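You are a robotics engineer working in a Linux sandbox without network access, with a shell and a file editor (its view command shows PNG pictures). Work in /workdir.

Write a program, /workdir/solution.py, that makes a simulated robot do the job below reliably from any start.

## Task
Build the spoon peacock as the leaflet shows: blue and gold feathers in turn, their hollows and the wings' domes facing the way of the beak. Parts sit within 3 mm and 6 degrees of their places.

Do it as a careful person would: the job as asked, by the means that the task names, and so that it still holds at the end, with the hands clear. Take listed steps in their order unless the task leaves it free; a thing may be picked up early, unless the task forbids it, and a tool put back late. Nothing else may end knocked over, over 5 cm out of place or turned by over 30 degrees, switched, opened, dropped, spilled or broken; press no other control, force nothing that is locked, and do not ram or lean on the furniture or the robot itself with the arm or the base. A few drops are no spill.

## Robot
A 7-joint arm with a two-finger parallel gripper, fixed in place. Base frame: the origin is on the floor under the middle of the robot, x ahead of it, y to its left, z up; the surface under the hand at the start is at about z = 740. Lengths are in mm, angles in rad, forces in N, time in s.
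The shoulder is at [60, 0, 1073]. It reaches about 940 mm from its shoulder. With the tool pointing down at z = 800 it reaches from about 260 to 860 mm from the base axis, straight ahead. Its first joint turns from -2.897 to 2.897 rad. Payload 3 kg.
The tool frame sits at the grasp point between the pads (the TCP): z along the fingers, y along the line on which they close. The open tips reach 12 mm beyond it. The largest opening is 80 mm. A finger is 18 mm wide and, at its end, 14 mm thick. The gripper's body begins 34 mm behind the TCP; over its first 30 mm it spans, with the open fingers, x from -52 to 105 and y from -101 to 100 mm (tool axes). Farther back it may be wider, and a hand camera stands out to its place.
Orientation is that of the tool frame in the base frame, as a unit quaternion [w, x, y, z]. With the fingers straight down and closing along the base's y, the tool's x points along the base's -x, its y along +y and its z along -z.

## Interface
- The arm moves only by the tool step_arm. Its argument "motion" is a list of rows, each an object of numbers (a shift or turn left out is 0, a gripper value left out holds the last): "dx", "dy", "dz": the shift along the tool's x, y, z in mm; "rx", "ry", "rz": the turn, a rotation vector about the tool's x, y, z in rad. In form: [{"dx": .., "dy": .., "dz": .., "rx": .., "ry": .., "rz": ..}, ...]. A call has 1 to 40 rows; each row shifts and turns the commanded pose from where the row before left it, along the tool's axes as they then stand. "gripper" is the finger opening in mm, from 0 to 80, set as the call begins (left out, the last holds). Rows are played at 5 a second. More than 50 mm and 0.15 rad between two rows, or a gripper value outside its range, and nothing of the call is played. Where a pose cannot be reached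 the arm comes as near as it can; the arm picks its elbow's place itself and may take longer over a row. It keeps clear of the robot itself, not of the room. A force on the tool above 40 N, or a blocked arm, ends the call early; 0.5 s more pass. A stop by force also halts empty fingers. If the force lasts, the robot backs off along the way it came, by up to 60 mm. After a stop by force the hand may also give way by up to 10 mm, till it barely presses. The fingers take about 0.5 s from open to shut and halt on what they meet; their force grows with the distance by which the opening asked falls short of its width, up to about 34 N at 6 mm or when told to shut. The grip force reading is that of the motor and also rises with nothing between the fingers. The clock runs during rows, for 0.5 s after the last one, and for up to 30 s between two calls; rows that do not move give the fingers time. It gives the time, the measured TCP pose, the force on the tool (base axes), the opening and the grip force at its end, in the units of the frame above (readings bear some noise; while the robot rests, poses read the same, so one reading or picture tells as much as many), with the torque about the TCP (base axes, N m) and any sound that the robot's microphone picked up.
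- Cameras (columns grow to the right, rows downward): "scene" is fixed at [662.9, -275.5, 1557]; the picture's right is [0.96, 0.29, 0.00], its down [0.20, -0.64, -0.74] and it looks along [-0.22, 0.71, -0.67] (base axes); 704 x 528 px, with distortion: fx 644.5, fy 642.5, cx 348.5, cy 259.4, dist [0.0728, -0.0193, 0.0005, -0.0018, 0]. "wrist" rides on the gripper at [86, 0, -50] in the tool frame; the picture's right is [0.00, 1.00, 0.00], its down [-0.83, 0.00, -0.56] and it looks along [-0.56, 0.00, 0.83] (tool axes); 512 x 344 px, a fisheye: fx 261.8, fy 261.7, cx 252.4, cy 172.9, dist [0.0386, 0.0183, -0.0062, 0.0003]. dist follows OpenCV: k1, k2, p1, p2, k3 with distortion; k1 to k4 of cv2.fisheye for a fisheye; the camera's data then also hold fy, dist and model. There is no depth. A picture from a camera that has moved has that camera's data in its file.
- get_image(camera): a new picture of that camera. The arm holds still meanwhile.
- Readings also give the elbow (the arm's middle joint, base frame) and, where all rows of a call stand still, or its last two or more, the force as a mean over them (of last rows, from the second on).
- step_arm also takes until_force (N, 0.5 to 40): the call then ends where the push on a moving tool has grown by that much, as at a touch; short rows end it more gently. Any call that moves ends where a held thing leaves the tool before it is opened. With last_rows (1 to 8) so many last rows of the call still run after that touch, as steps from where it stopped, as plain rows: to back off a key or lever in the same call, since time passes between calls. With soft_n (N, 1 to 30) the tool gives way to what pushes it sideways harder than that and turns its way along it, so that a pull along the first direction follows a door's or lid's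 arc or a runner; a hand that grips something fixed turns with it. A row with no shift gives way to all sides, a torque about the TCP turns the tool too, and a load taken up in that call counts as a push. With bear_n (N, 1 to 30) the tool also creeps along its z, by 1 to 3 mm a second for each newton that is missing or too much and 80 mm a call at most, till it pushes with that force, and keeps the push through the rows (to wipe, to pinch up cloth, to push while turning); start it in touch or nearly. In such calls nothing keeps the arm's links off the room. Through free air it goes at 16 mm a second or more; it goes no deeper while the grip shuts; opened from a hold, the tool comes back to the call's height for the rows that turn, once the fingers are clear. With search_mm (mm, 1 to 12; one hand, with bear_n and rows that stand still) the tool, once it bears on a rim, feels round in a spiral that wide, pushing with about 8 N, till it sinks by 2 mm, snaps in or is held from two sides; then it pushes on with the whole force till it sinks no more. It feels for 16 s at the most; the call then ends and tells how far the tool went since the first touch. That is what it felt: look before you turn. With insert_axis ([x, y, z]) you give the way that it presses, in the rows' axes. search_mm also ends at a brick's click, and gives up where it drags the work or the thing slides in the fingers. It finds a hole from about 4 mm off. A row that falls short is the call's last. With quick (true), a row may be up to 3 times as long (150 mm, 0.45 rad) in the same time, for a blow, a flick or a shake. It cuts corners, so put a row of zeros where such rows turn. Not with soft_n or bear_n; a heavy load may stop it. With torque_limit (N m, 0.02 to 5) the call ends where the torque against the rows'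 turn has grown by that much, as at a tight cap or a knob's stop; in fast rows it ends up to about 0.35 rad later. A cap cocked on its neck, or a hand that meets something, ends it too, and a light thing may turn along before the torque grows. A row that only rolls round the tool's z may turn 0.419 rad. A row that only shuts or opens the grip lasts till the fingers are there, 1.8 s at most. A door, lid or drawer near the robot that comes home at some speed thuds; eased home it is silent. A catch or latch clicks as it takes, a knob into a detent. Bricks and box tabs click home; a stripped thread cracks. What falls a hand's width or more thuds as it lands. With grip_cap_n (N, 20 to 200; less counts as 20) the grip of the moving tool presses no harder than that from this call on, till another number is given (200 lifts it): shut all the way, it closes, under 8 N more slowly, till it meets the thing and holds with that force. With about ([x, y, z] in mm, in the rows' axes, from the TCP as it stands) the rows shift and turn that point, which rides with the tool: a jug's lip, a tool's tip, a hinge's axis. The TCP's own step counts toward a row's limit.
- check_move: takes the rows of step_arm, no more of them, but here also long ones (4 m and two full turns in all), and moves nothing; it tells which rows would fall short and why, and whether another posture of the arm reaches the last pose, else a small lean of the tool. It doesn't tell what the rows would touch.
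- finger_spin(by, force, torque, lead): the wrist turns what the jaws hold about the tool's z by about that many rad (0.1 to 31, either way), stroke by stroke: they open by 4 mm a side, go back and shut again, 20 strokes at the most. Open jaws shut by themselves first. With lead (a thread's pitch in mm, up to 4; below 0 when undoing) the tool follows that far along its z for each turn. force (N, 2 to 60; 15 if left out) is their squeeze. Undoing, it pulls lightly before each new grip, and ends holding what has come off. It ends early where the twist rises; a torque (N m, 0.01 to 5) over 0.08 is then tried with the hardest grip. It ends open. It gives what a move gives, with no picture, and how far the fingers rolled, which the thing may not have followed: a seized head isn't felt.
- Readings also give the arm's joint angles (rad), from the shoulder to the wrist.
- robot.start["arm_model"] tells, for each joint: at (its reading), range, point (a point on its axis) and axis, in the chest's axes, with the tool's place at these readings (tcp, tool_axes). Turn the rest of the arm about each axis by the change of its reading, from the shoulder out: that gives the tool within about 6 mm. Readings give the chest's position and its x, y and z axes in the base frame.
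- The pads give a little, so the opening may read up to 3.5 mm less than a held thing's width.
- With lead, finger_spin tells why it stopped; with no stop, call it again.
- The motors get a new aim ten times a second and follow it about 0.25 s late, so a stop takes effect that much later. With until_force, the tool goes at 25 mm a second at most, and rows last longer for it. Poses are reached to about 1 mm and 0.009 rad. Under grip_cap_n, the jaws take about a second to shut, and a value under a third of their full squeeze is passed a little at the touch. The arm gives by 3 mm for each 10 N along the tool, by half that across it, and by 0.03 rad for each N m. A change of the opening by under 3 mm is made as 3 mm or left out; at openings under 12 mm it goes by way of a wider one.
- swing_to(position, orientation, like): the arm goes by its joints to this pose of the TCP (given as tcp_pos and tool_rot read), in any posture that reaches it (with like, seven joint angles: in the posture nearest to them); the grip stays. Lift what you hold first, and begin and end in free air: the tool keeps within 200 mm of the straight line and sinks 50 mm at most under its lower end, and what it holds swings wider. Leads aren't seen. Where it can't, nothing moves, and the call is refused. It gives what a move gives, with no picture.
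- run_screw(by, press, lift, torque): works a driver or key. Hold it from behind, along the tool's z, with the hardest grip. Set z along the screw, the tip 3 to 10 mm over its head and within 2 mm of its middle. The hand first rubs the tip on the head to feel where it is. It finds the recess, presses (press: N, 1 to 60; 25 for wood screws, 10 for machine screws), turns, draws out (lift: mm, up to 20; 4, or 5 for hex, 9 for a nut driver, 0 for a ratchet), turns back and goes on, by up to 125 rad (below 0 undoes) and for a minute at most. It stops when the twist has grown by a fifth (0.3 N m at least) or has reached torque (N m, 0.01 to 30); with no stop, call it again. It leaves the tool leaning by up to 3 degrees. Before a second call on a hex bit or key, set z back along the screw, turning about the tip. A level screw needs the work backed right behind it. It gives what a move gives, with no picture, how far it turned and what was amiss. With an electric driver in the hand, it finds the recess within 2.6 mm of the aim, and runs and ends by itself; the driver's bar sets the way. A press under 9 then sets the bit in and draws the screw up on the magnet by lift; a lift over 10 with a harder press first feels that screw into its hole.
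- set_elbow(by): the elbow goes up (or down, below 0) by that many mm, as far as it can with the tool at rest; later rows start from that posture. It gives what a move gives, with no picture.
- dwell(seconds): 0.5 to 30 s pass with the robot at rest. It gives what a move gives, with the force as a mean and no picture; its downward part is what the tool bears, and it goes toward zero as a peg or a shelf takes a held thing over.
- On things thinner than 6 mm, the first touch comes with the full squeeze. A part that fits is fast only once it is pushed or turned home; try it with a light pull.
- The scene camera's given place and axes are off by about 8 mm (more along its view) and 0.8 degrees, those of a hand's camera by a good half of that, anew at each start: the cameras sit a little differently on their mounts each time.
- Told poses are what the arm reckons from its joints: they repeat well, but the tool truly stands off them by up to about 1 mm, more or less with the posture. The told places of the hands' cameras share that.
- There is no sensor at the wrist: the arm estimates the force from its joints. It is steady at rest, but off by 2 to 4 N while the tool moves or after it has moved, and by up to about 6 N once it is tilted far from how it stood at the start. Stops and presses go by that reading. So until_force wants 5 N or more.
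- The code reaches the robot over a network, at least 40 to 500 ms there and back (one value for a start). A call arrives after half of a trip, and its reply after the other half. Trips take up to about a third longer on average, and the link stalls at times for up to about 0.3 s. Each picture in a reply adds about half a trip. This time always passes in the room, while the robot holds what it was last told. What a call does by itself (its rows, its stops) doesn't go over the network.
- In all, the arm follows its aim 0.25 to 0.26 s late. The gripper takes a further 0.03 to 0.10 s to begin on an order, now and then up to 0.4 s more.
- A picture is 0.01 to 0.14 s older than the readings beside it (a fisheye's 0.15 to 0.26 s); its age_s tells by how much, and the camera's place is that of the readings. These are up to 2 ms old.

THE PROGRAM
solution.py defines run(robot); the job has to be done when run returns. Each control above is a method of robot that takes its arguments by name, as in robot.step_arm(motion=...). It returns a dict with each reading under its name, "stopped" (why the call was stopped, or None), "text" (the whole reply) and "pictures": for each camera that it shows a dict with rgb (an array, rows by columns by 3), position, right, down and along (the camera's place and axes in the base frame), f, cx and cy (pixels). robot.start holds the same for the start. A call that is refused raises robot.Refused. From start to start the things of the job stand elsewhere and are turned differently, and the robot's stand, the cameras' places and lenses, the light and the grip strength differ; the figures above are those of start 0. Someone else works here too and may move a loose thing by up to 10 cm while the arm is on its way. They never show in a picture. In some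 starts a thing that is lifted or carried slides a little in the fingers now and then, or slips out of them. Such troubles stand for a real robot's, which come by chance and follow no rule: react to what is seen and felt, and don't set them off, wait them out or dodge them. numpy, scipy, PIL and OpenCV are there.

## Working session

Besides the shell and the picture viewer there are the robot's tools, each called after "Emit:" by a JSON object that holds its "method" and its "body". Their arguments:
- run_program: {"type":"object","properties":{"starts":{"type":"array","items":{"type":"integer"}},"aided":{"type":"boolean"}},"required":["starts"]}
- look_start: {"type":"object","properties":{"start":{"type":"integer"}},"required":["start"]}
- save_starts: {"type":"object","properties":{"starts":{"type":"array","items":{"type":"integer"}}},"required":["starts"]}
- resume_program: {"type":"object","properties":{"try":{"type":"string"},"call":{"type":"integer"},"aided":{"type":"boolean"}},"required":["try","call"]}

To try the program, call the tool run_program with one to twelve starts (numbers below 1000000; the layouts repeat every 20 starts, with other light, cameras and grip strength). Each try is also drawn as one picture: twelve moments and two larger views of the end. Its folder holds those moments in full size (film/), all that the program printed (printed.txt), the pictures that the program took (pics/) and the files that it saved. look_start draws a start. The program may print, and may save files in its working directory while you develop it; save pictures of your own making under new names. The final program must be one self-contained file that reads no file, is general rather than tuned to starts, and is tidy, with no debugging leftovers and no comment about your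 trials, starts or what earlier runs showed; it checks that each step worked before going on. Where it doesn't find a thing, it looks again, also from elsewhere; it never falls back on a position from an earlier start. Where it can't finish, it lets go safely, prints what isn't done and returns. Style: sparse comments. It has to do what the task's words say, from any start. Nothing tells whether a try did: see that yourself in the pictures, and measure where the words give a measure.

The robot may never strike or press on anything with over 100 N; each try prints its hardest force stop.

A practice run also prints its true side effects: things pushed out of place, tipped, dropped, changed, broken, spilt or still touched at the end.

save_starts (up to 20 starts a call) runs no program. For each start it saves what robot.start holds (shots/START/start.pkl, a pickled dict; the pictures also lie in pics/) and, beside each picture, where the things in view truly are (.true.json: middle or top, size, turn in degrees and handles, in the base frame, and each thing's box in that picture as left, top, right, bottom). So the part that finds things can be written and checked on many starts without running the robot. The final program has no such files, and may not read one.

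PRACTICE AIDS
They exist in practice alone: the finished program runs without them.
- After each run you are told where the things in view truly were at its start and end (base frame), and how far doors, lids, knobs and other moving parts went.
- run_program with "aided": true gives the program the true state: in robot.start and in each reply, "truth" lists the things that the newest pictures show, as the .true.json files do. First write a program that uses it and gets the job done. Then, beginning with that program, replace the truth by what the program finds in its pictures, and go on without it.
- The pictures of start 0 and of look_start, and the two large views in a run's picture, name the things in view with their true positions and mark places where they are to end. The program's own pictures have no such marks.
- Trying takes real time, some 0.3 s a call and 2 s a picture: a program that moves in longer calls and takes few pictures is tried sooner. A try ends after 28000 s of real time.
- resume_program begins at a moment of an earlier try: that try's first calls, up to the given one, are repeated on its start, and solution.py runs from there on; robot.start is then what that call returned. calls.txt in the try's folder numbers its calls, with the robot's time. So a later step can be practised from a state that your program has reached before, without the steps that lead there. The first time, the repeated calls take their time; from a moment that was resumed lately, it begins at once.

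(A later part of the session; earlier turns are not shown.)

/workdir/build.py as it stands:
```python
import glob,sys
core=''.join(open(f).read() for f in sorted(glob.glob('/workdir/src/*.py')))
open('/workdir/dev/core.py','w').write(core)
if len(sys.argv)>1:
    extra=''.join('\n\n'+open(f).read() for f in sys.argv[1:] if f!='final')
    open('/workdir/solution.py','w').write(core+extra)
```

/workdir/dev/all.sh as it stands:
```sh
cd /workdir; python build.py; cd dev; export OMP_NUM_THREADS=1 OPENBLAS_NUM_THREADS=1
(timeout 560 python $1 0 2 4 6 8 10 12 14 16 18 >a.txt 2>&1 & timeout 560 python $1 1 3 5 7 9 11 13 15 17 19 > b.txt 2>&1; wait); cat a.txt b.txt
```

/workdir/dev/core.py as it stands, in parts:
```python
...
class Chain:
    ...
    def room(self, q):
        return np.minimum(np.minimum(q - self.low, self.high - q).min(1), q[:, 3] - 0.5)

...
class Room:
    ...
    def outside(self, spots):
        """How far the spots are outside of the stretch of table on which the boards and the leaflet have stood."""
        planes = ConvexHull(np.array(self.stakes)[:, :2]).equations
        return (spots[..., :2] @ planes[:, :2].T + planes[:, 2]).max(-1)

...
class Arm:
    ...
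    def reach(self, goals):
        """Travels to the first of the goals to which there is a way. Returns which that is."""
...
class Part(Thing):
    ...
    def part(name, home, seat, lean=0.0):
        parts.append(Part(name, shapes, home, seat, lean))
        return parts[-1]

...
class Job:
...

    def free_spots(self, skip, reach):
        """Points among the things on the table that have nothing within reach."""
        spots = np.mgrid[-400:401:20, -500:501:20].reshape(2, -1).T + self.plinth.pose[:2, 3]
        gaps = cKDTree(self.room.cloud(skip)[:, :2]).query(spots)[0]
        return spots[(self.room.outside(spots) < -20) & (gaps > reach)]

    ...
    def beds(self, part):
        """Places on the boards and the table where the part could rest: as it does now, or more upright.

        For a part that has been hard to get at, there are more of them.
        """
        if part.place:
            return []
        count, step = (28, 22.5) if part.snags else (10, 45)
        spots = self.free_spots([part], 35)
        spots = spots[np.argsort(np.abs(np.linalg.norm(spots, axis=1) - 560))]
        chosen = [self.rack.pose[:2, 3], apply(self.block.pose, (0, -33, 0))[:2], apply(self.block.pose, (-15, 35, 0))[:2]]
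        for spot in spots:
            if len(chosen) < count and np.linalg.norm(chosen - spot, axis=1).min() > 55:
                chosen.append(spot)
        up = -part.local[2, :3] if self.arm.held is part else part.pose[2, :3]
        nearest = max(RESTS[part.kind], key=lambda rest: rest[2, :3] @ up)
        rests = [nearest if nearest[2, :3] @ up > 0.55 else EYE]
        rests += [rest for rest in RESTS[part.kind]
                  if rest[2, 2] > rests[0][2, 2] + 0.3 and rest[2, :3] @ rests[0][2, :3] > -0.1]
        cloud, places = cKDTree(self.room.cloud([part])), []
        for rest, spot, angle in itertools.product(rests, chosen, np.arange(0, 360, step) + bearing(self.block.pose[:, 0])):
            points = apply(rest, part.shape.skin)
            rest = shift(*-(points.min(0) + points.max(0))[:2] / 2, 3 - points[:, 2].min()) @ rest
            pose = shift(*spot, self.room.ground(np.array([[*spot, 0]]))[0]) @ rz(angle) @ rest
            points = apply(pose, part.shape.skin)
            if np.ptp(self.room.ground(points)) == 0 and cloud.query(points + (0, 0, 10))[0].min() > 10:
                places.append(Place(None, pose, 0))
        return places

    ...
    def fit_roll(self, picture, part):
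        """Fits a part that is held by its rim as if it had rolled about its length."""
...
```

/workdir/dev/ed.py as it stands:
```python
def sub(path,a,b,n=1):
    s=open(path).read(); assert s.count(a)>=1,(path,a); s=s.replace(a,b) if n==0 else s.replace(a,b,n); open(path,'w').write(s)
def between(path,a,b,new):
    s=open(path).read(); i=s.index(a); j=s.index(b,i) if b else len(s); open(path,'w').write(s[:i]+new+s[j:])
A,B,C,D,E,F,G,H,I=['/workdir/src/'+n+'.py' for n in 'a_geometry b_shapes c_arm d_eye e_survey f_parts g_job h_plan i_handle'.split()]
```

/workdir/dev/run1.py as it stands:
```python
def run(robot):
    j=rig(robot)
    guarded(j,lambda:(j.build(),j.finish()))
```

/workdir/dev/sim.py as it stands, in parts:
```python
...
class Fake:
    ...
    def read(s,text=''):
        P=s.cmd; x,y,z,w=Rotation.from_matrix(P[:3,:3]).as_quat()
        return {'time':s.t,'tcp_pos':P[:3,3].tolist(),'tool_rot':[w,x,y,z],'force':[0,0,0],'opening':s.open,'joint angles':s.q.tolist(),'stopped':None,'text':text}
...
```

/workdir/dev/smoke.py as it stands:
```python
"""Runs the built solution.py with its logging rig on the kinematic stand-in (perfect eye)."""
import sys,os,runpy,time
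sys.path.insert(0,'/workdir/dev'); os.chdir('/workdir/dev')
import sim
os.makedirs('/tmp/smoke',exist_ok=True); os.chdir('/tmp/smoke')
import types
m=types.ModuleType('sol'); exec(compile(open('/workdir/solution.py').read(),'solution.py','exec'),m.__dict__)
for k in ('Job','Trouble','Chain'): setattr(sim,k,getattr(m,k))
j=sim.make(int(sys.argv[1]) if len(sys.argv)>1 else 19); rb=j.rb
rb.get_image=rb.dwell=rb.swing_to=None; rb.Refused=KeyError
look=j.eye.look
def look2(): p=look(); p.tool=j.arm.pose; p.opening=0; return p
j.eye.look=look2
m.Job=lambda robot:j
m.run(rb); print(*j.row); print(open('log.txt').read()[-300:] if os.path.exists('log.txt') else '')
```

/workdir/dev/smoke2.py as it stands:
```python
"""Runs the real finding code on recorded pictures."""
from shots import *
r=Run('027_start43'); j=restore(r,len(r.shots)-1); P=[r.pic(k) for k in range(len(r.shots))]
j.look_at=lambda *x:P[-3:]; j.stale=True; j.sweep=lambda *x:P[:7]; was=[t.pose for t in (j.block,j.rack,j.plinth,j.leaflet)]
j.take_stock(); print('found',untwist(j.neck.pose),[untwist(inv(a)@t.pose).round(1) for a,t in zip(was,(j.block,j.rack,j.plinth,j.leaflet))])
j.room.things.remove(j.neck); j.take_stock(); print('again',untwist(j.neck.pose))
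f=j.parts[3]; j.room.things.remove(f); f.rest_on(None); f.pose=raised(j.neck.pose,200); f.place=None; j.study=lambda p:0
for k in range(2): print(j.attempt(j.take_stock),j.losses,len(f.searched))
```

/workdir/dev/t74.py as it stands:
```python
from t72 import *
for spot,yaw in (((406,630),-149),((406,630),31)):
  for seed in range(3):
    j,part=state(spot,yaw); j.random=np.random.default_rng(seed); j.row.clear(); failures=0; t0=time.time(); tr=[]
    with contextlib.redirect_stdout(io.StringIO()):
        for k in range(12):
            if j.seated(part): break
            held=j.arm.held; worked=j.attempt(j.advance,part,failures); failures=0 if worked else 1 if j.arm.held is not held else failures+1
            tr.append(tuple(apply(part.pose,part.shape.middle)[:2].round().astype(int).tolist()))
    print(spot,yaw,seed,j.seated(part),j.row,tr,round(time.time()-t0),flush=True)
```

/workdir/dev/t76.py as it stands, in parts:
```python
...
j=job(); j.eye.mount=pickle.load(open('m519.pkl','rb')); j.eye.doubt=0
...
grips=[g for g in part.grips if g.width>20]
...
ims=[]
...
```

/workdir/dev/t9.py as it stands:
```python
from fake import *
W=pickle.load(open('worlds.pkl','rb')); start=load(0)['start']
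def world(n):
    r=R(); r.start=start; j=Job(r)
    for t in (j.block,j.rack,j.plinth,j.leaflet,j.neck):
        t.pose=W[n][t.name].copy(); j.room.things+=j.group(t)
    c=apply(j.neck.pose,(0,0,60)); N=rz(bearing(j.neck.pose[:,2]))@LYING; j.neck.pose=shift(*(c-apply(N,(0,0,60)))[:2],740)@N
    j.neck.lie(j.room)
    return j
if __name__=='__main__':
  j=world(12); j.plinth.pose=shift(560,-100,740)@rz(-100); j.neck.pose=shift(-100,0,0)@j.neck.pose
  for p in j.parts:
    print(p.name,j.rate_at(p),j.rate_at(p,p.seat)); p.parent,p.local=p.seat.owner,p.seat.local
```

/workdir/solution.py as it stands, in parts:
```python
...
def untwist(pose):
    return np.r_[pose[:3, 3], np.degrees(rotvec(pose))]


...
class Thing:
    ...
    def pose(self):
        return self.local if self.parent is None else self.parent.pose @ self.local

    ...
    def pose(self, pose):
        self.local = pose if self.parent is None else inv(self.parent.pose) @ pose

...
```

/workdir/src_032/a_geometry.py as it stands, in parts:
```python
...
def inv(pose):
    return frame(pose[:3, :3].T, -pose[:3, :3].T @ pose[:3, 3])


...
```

View /workdir/v/a.png

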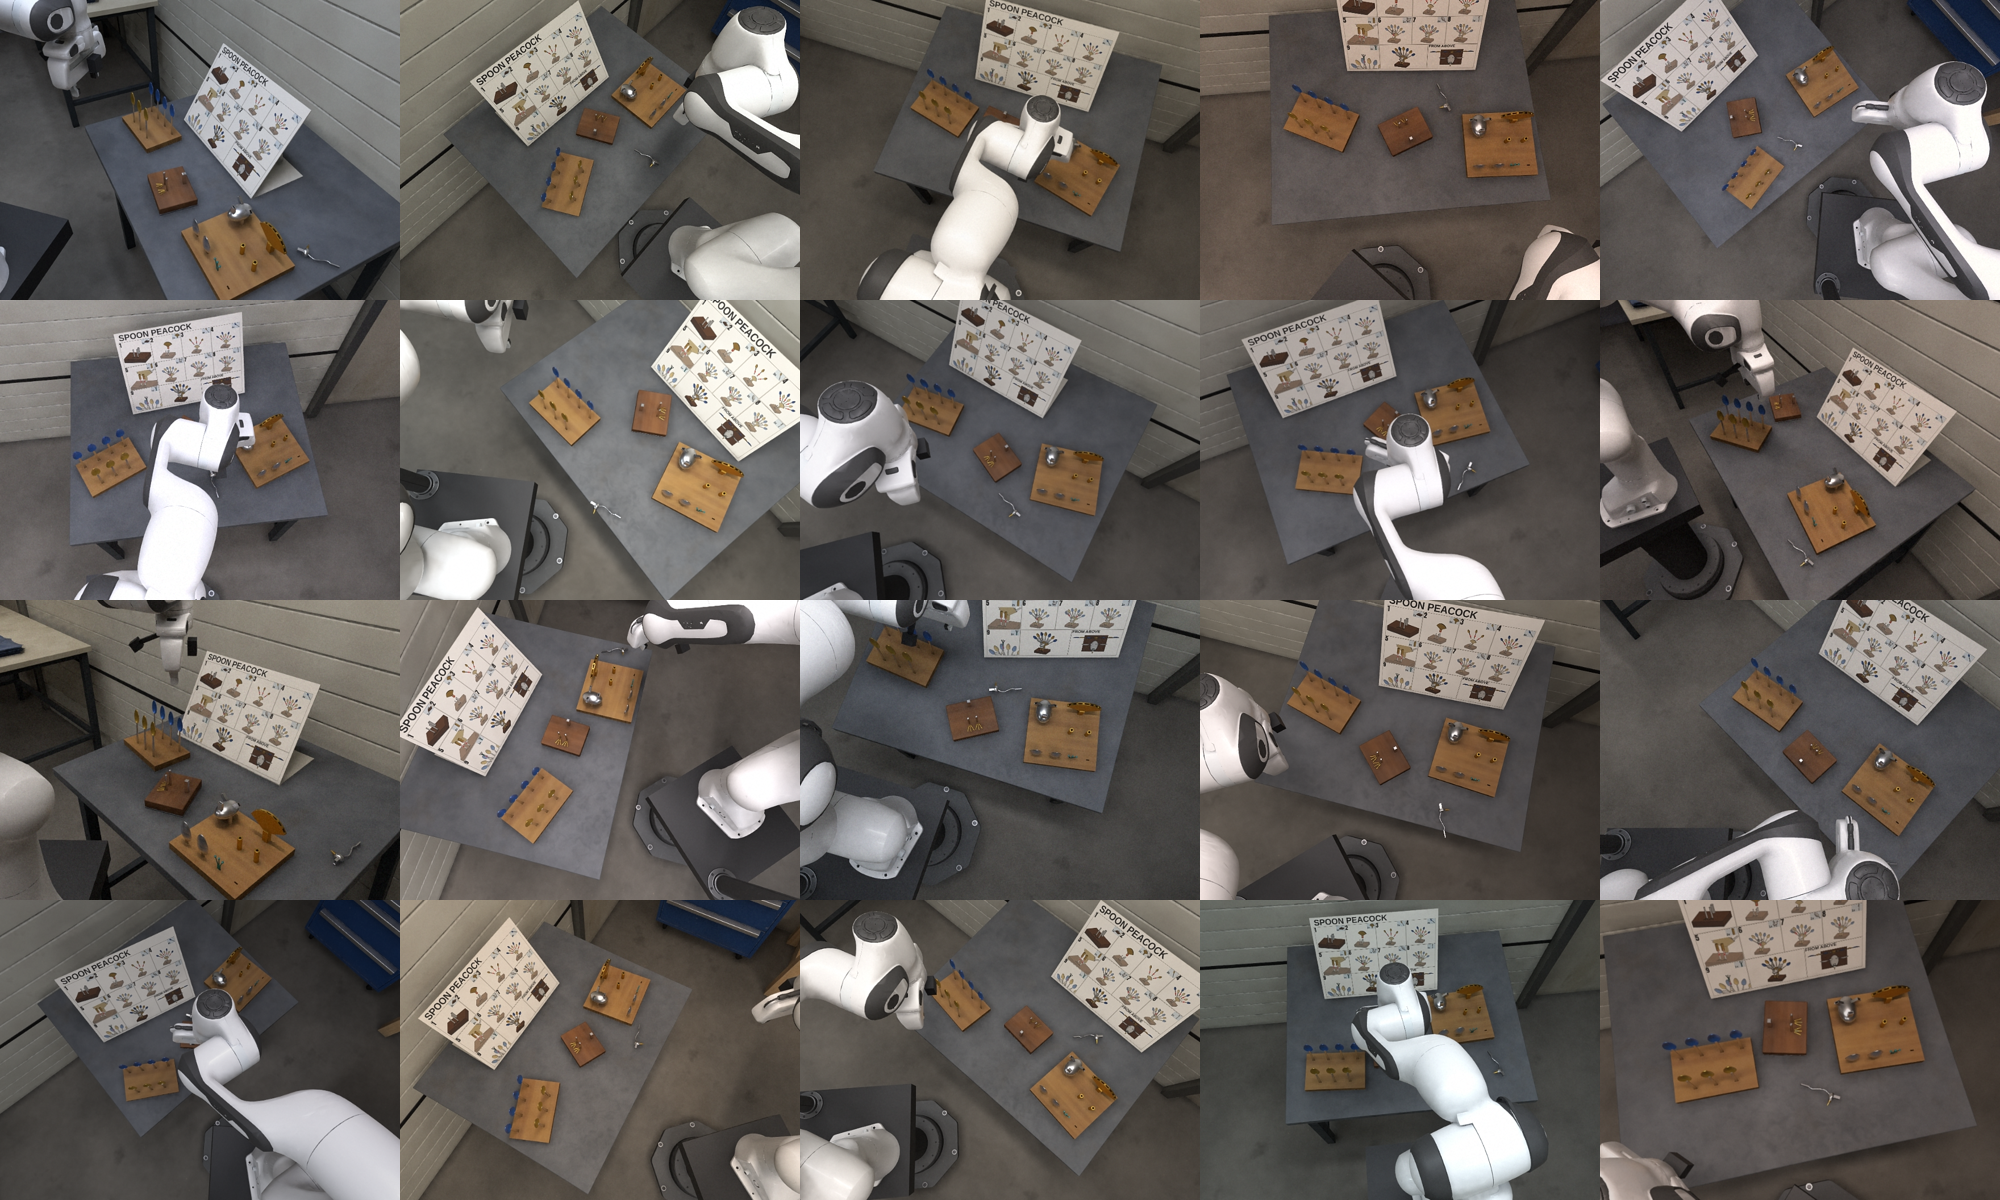

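```bash
cd /workdir && PYTHONPATH=dev python - <<'E'
from ed import *
sub(H,'''    def free_spots(self, skip, reach):
        """Points among the things on the table that have nothing within reach."""''','''    def free_spots(self, skip, reach, margin=-20):
        """Points among the things on the table, or up to the margin beyond them, that have nothing within reach."""''')
sub(H,"(self.room.outside(spots) < -20)","(self.room.outside(spots) < margin)")
sub(H,"spots = self.free_spots([part], 35)","spots = self.free_spots([part], 35, min(12 * part.snags - 20, 30))")
E
python build.py; cd dev; export OMP_NUM_THREADS=1; sed -i 's/^for spot,yaw in .*/for spot,yaw in [(((406,630),-149),((406,630),31))[int(sys.argv[1])]]:/; s/range(3)/range(2)/' t74.py; (timeout 400 python t74.py 0 & timeout 400 python t74.py 1; wait)
```

```text
(406, 630) -149 0 True ['RAKE', 'RAKE', 'fe8>T', 'fe10>b', 'fe0'] [(361, 666), (340, 733), (748, 327), (589, 146), (497, 423)] 16
(406, 630) 31 0 True ['RAKE', 'RAKE', 'fe12>T', 'fe10>b', 'fe0'] [(380, 667), (387, 701), (755, 322), (589, 146), (497, 423)] 17
(406, 630) 31 1 True ['RAKE', 'RAKE', 'fe12>T', 'fe10>b', 'fe0'] [(374, 662), (384, 696), (755, 322), (589, 146), (497, 423)] 15
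(406, 630) -149 1 True ['RAKE', 'RAKE', 'fe9>T', 'fe10>b', 'fe0'] [(348, 705), (279, 689), (752, 261), (589, 146), (497, 423)] 20
```

```bash
cd /workdir && bash dev/all.sh sim.py 2>&1 | cut -c1-220
```

```text
0 seated 15 r569 mv45 t796 c334 p176 cpu27 gap 7.7 tube | pl fa0 fe0 fe0 fe0 fe0 fe0 fe0 fe0 tu1 tu1 bo0 wi0 wi2 ne5>T ne6>r ne0 cr0
2 seated 15 r588 mv20 t811 c336 p176 cpu33 gap 2.3 neck | pl ne6>T fa0 fe0 fe0 fe0 fe1 fe0 fe0 fe0 tu4 tu4 bo2 wi2 wi3 ne6>r ne1 cr3
4 seated 15 r689 mv0 t760 c320 p171 cpu20 gap 11.3 tube | pl fa0 fe0 fe0 fe0 fe0 fe0 fe0 fe0 tu4 tu4 bo0 wi2 wi2 ne6>r ne1 cr0
6 seated 15 r698 mv0 t753 c325 p171 cpu19 gap 11.2 tube | pl fa0 fe0 fe0 fe0 fe0 fe0 fe0 fe2 tu0 tu8 bo0 wi0 wi0 ne6>r ne1 cr0
8 seated 15 r734 mv20 t753 c322 p171 cpu37 gap 11.3 tube | pl fa0 fe0 fe0 fe0 fe0 fe0 fe1 fe0 tu4 tu4 bo0 wi0 wi0 ne6>r ne1 cr0
10 seated 15 r550 mv57 t805 c324 p171 cpu40 gap 11.3 tube | pl fa0 fe0 fe0 fe0 fe0 fe0 fe0 fe0 tu6 tu8 bo2 wi1 wi4 SHORT ne6>r ne1 cr4
12 seated 15 r479 mv85 t817 c343 p176 cpu37 gap 5.5 neck | pl ne11>T fa0 fe0 fe0 fe0 fe0 fe1 fe0 fe0 tu0 tu0 bo2 wi2 wi0 ne6>r ne3 cr0
14 seated 15 r573 mv40 t826 c344 p176 cpu28 gap 2.6 blue feather | pl fa0 fe0 fe0 fe0 fe0 fe0 fe0 fe0 tu1 tu4 bo2 wi0 wi0 ne8>T ne6>r ne3 cr0
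16 seated 15 r683 mv60 t875 c357 p185 cpu29 gap 3.6 blue feather | pl fa3 fe0 fe0 fe0 fe1 fe0 fe0>b fe3 fe0 tu4 tu4 bo0 wi0 wi2 ne7>T ne6>b ne0 cr0
18 seated 15 r599 mv102 t768 c322 p171 cpu25 gap 11.4 tube | pl fa0 fe0 fe0 fe0 fe0 fe0 fe0 fe0 tu4 tu4 bo2 wi3 wi2 ne6>r ne1 cr0
1 seated 15 r579 mv0 t811 c338 p176 cpu26 gap 10.9 neck | pl fa0 fe4 fe4 fe0 fe0 fe0 fe0 fe0 tu4 tu4 bo0 wi0 wi0 ne10>T ne6>r ne0 cr0
3 seated 15 r628 mv0 t810 c338 p176 cpu27 gap 6.8 neck | pl ne7>T fa0 fe0 fe0 fe0 fe2 fe0 fe0 fe0 tu1 tu4 bo2 wi0 wi2 ne6>r ne1 cr0
5 seated 15 r598 mv0 t823 c339 p176 cpu27 gap 8.0 tube | pl fa0 fe0 fe4 fe0 fe0 fe0 fe4 fe0 tu1 tu1 bo2 wi0 wi0 ne9>T ne6>r ne1 cr0
7 seated 15 r667 mv40 t785 c322 p171 cpu43 gap 6.6 body | pl fa4 fe0 fe0 fe0 fe0 fe0 fe0 fe0 tu1 tu8 bo0 wi0 wi0 ne6>r ne1 cr0
9 seated 15 r634 mv0 t767 c310 p169 cpu39 gap 8.0 tube | fa0 fe2 fe2 fe5 fe0 fe0 fe2 fe4 tu0 tu1 bo0 wi0 wi0 ne6>r ne0 cr0
11 seated 15 r596 mv0 t758 c320 p171 cpu19 gap 8.0 tube | pl fa0 fe0 fe0 fe0 fe0 fe0 fe0 fe0 tu1 tu1 bo2 wi0 wi0 ne6>r ne1 cr0
13 seated 15 r550 mv45 t844 c339 p176 cpu26 gap 8.0 tube | pl fa0 fe0 fe0 fe0 fe0 fe0 fe1 fe0 tu1 tu1 bo2 wi0 wi4 ne8>T ne6>b ne4 cr0
15 seated 15 r583 mv28 t863 c354 p181 cpu28 gap 3.3 neck | pl ne5>T fa1 fe0 fe0 fe0 fe0 fe0 fe0 fe0 tu0 tu1 bo0 wi0 wi0 ne11>T ne6>r ne1 cr0
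17 seated 15 r692 mv0 t845 c354 p181 cpu28 gap 11.2 neck | pl ne9>T fa0 fe0 fe0 fe0 fe0 fe0 fe0 fe0 tu4 tu4 bo0 wi2 wi0 ne8>T ne6>r ne1 cr0
19 seated 15 r646 mv28 t757 c320 p171 cpu21 gap 8.1 tube | pl fa0 fe0 fe0 fe0 fe0 fe0 fe0 fe0 tu1 tu4 bo2 wi0 wi2 ne6>r ne1 cr0
```

```bash
cd /workdir && export OMP_NUM_THREADS=1; python build.py dev/dbg.py dev/run1.py && python build.py && (python dev/smoke.py 2>&1 | tail -5 & (cd dev && python smoke2.py 2>&1 | tail -6); wait); cd dev; cat > t79.py <<'E'
exec(open('t76.py').read().split("    ims.append")[0]+'''
    j.fit_roll(blank,part); print('   after',untwist(grips[k].pose@part.local).round(1), untwist(inv(L)@part.local).round(1))
''')
E
python t79.py; cd ..; python build.py final; awk 'length>130' solution.py | wc -l; python -m pyflakes solution.py 2>&1 | head; python -c "import ast;ast.parse(open('solution.py').read())"; grep -c "" solution.py
```

```text
pl fa0 fe0 fe0 fe0 fe0 fe0 fe0 fe0 tu1 tu4 bo2 wi0 wi2 ne6>r ne1 cr0
.]
 754.6 c319    fit [168, 169, 170] plinth 0.90 [ 0.  0.  0.  0.  0. -0.] body 0.90 [0. 0. 0. 0. 0. 0.] neck 0.90 [0. 0. 0. 0. 0. 0.]
 754.6 c319    fit [168, 169, 170] plinth 0.90 [ 0.  0.  0.  0.  0. -0.] body 0.90 [0. 0. 0. 0. 0. 0.] neck 0.90 [0. 0. 0. 0. 0. 0.] crest 0.90 [0. 0. 0. 0. 0. 0.]

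found [731.32 348.13 743.97  83.77  59.9  -94.9 ] [array([ 0.2,  0.1, -0.3,  0. , -0. ,  0. ]), array([ 0.7, -0.5, -0.2, -0. ,  0. , -0. ]), array([ 0. ,  0.1, -0.2,  0. , -0. , -0.1]), array([ 0.5, -1.4,  0.1, -0.2,  0.1,  0. ])]
again [731.38 348.02 743.93  83.74  60.13 -95.17]
the gold feather was not found
False 1 5
the gold feather was not found
False 2 11
[([0.0, -8.0, 109.0], [-0.0, 1.0, -0.05]), ([0.0, -10.0, 113.0], [-0.0, 0.92, 0.38]), ([0.0, -11.0, 110.0], [-0.0, 0.82, 0.58]), ([0.0, -11.0, 107.0], [-0.0, 0.73, 0.69]), ([-0.0, -8.0, 109.0], [-0.0, 1.0, -0.05]), ([0.0, -11.0, 106.0], [0.0, 0.89, -0.46]), ([0.0, -11.0, 109.0], [0.0, 0.76, -0.65]), ([0.0, -11.0, 112.0], [0.0, 0.66, -0.75])]
(154, 156, 158) 7 0.791 [-2.2  5.5  0.5  2.7  0.5  0.5]
   after [-2.1  5.7  0.4  2.8  0.6 -7.4] [ 0.1  0.1 -0.1  0.1 -0.1 -7.9]
(176, 178, 180) 7 0.795 [-0.5  4.8  0.7  2.2 -0.4  0.6]
   after [-0.3  5.1  0.7  2.2 -0.4 -6.4] [ 0.2  0.3 -0.  -0.  -0.1 -7. ]
(201, 203, 205) 7 0.8 [-0.   5.1  0.9  2.4 -0.7  0.6]
   after [ 0.1  5.2  0.9  2.3 -0.6 -7.4] [ 0.1  0.1 -0.  -0.1 -0.1 -8. ]
(217, 219, 221) 7 0.837 [-0.4  4.1  0.8  1.8 -0.4 -6.6]
   after [-0.4  4.1  0.8  1.8 -0.4 -6.6] [ 0. -0.  0.  0.  0. -0.]
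0
python3.13: No module named pyflakes
2142
```

```bash
cd /workdir && cp -r src src_041 && cp solution.py solution_041.py.bak && grep -c "dbg\|pickle\|open(" solution.py
```

```text
0
```

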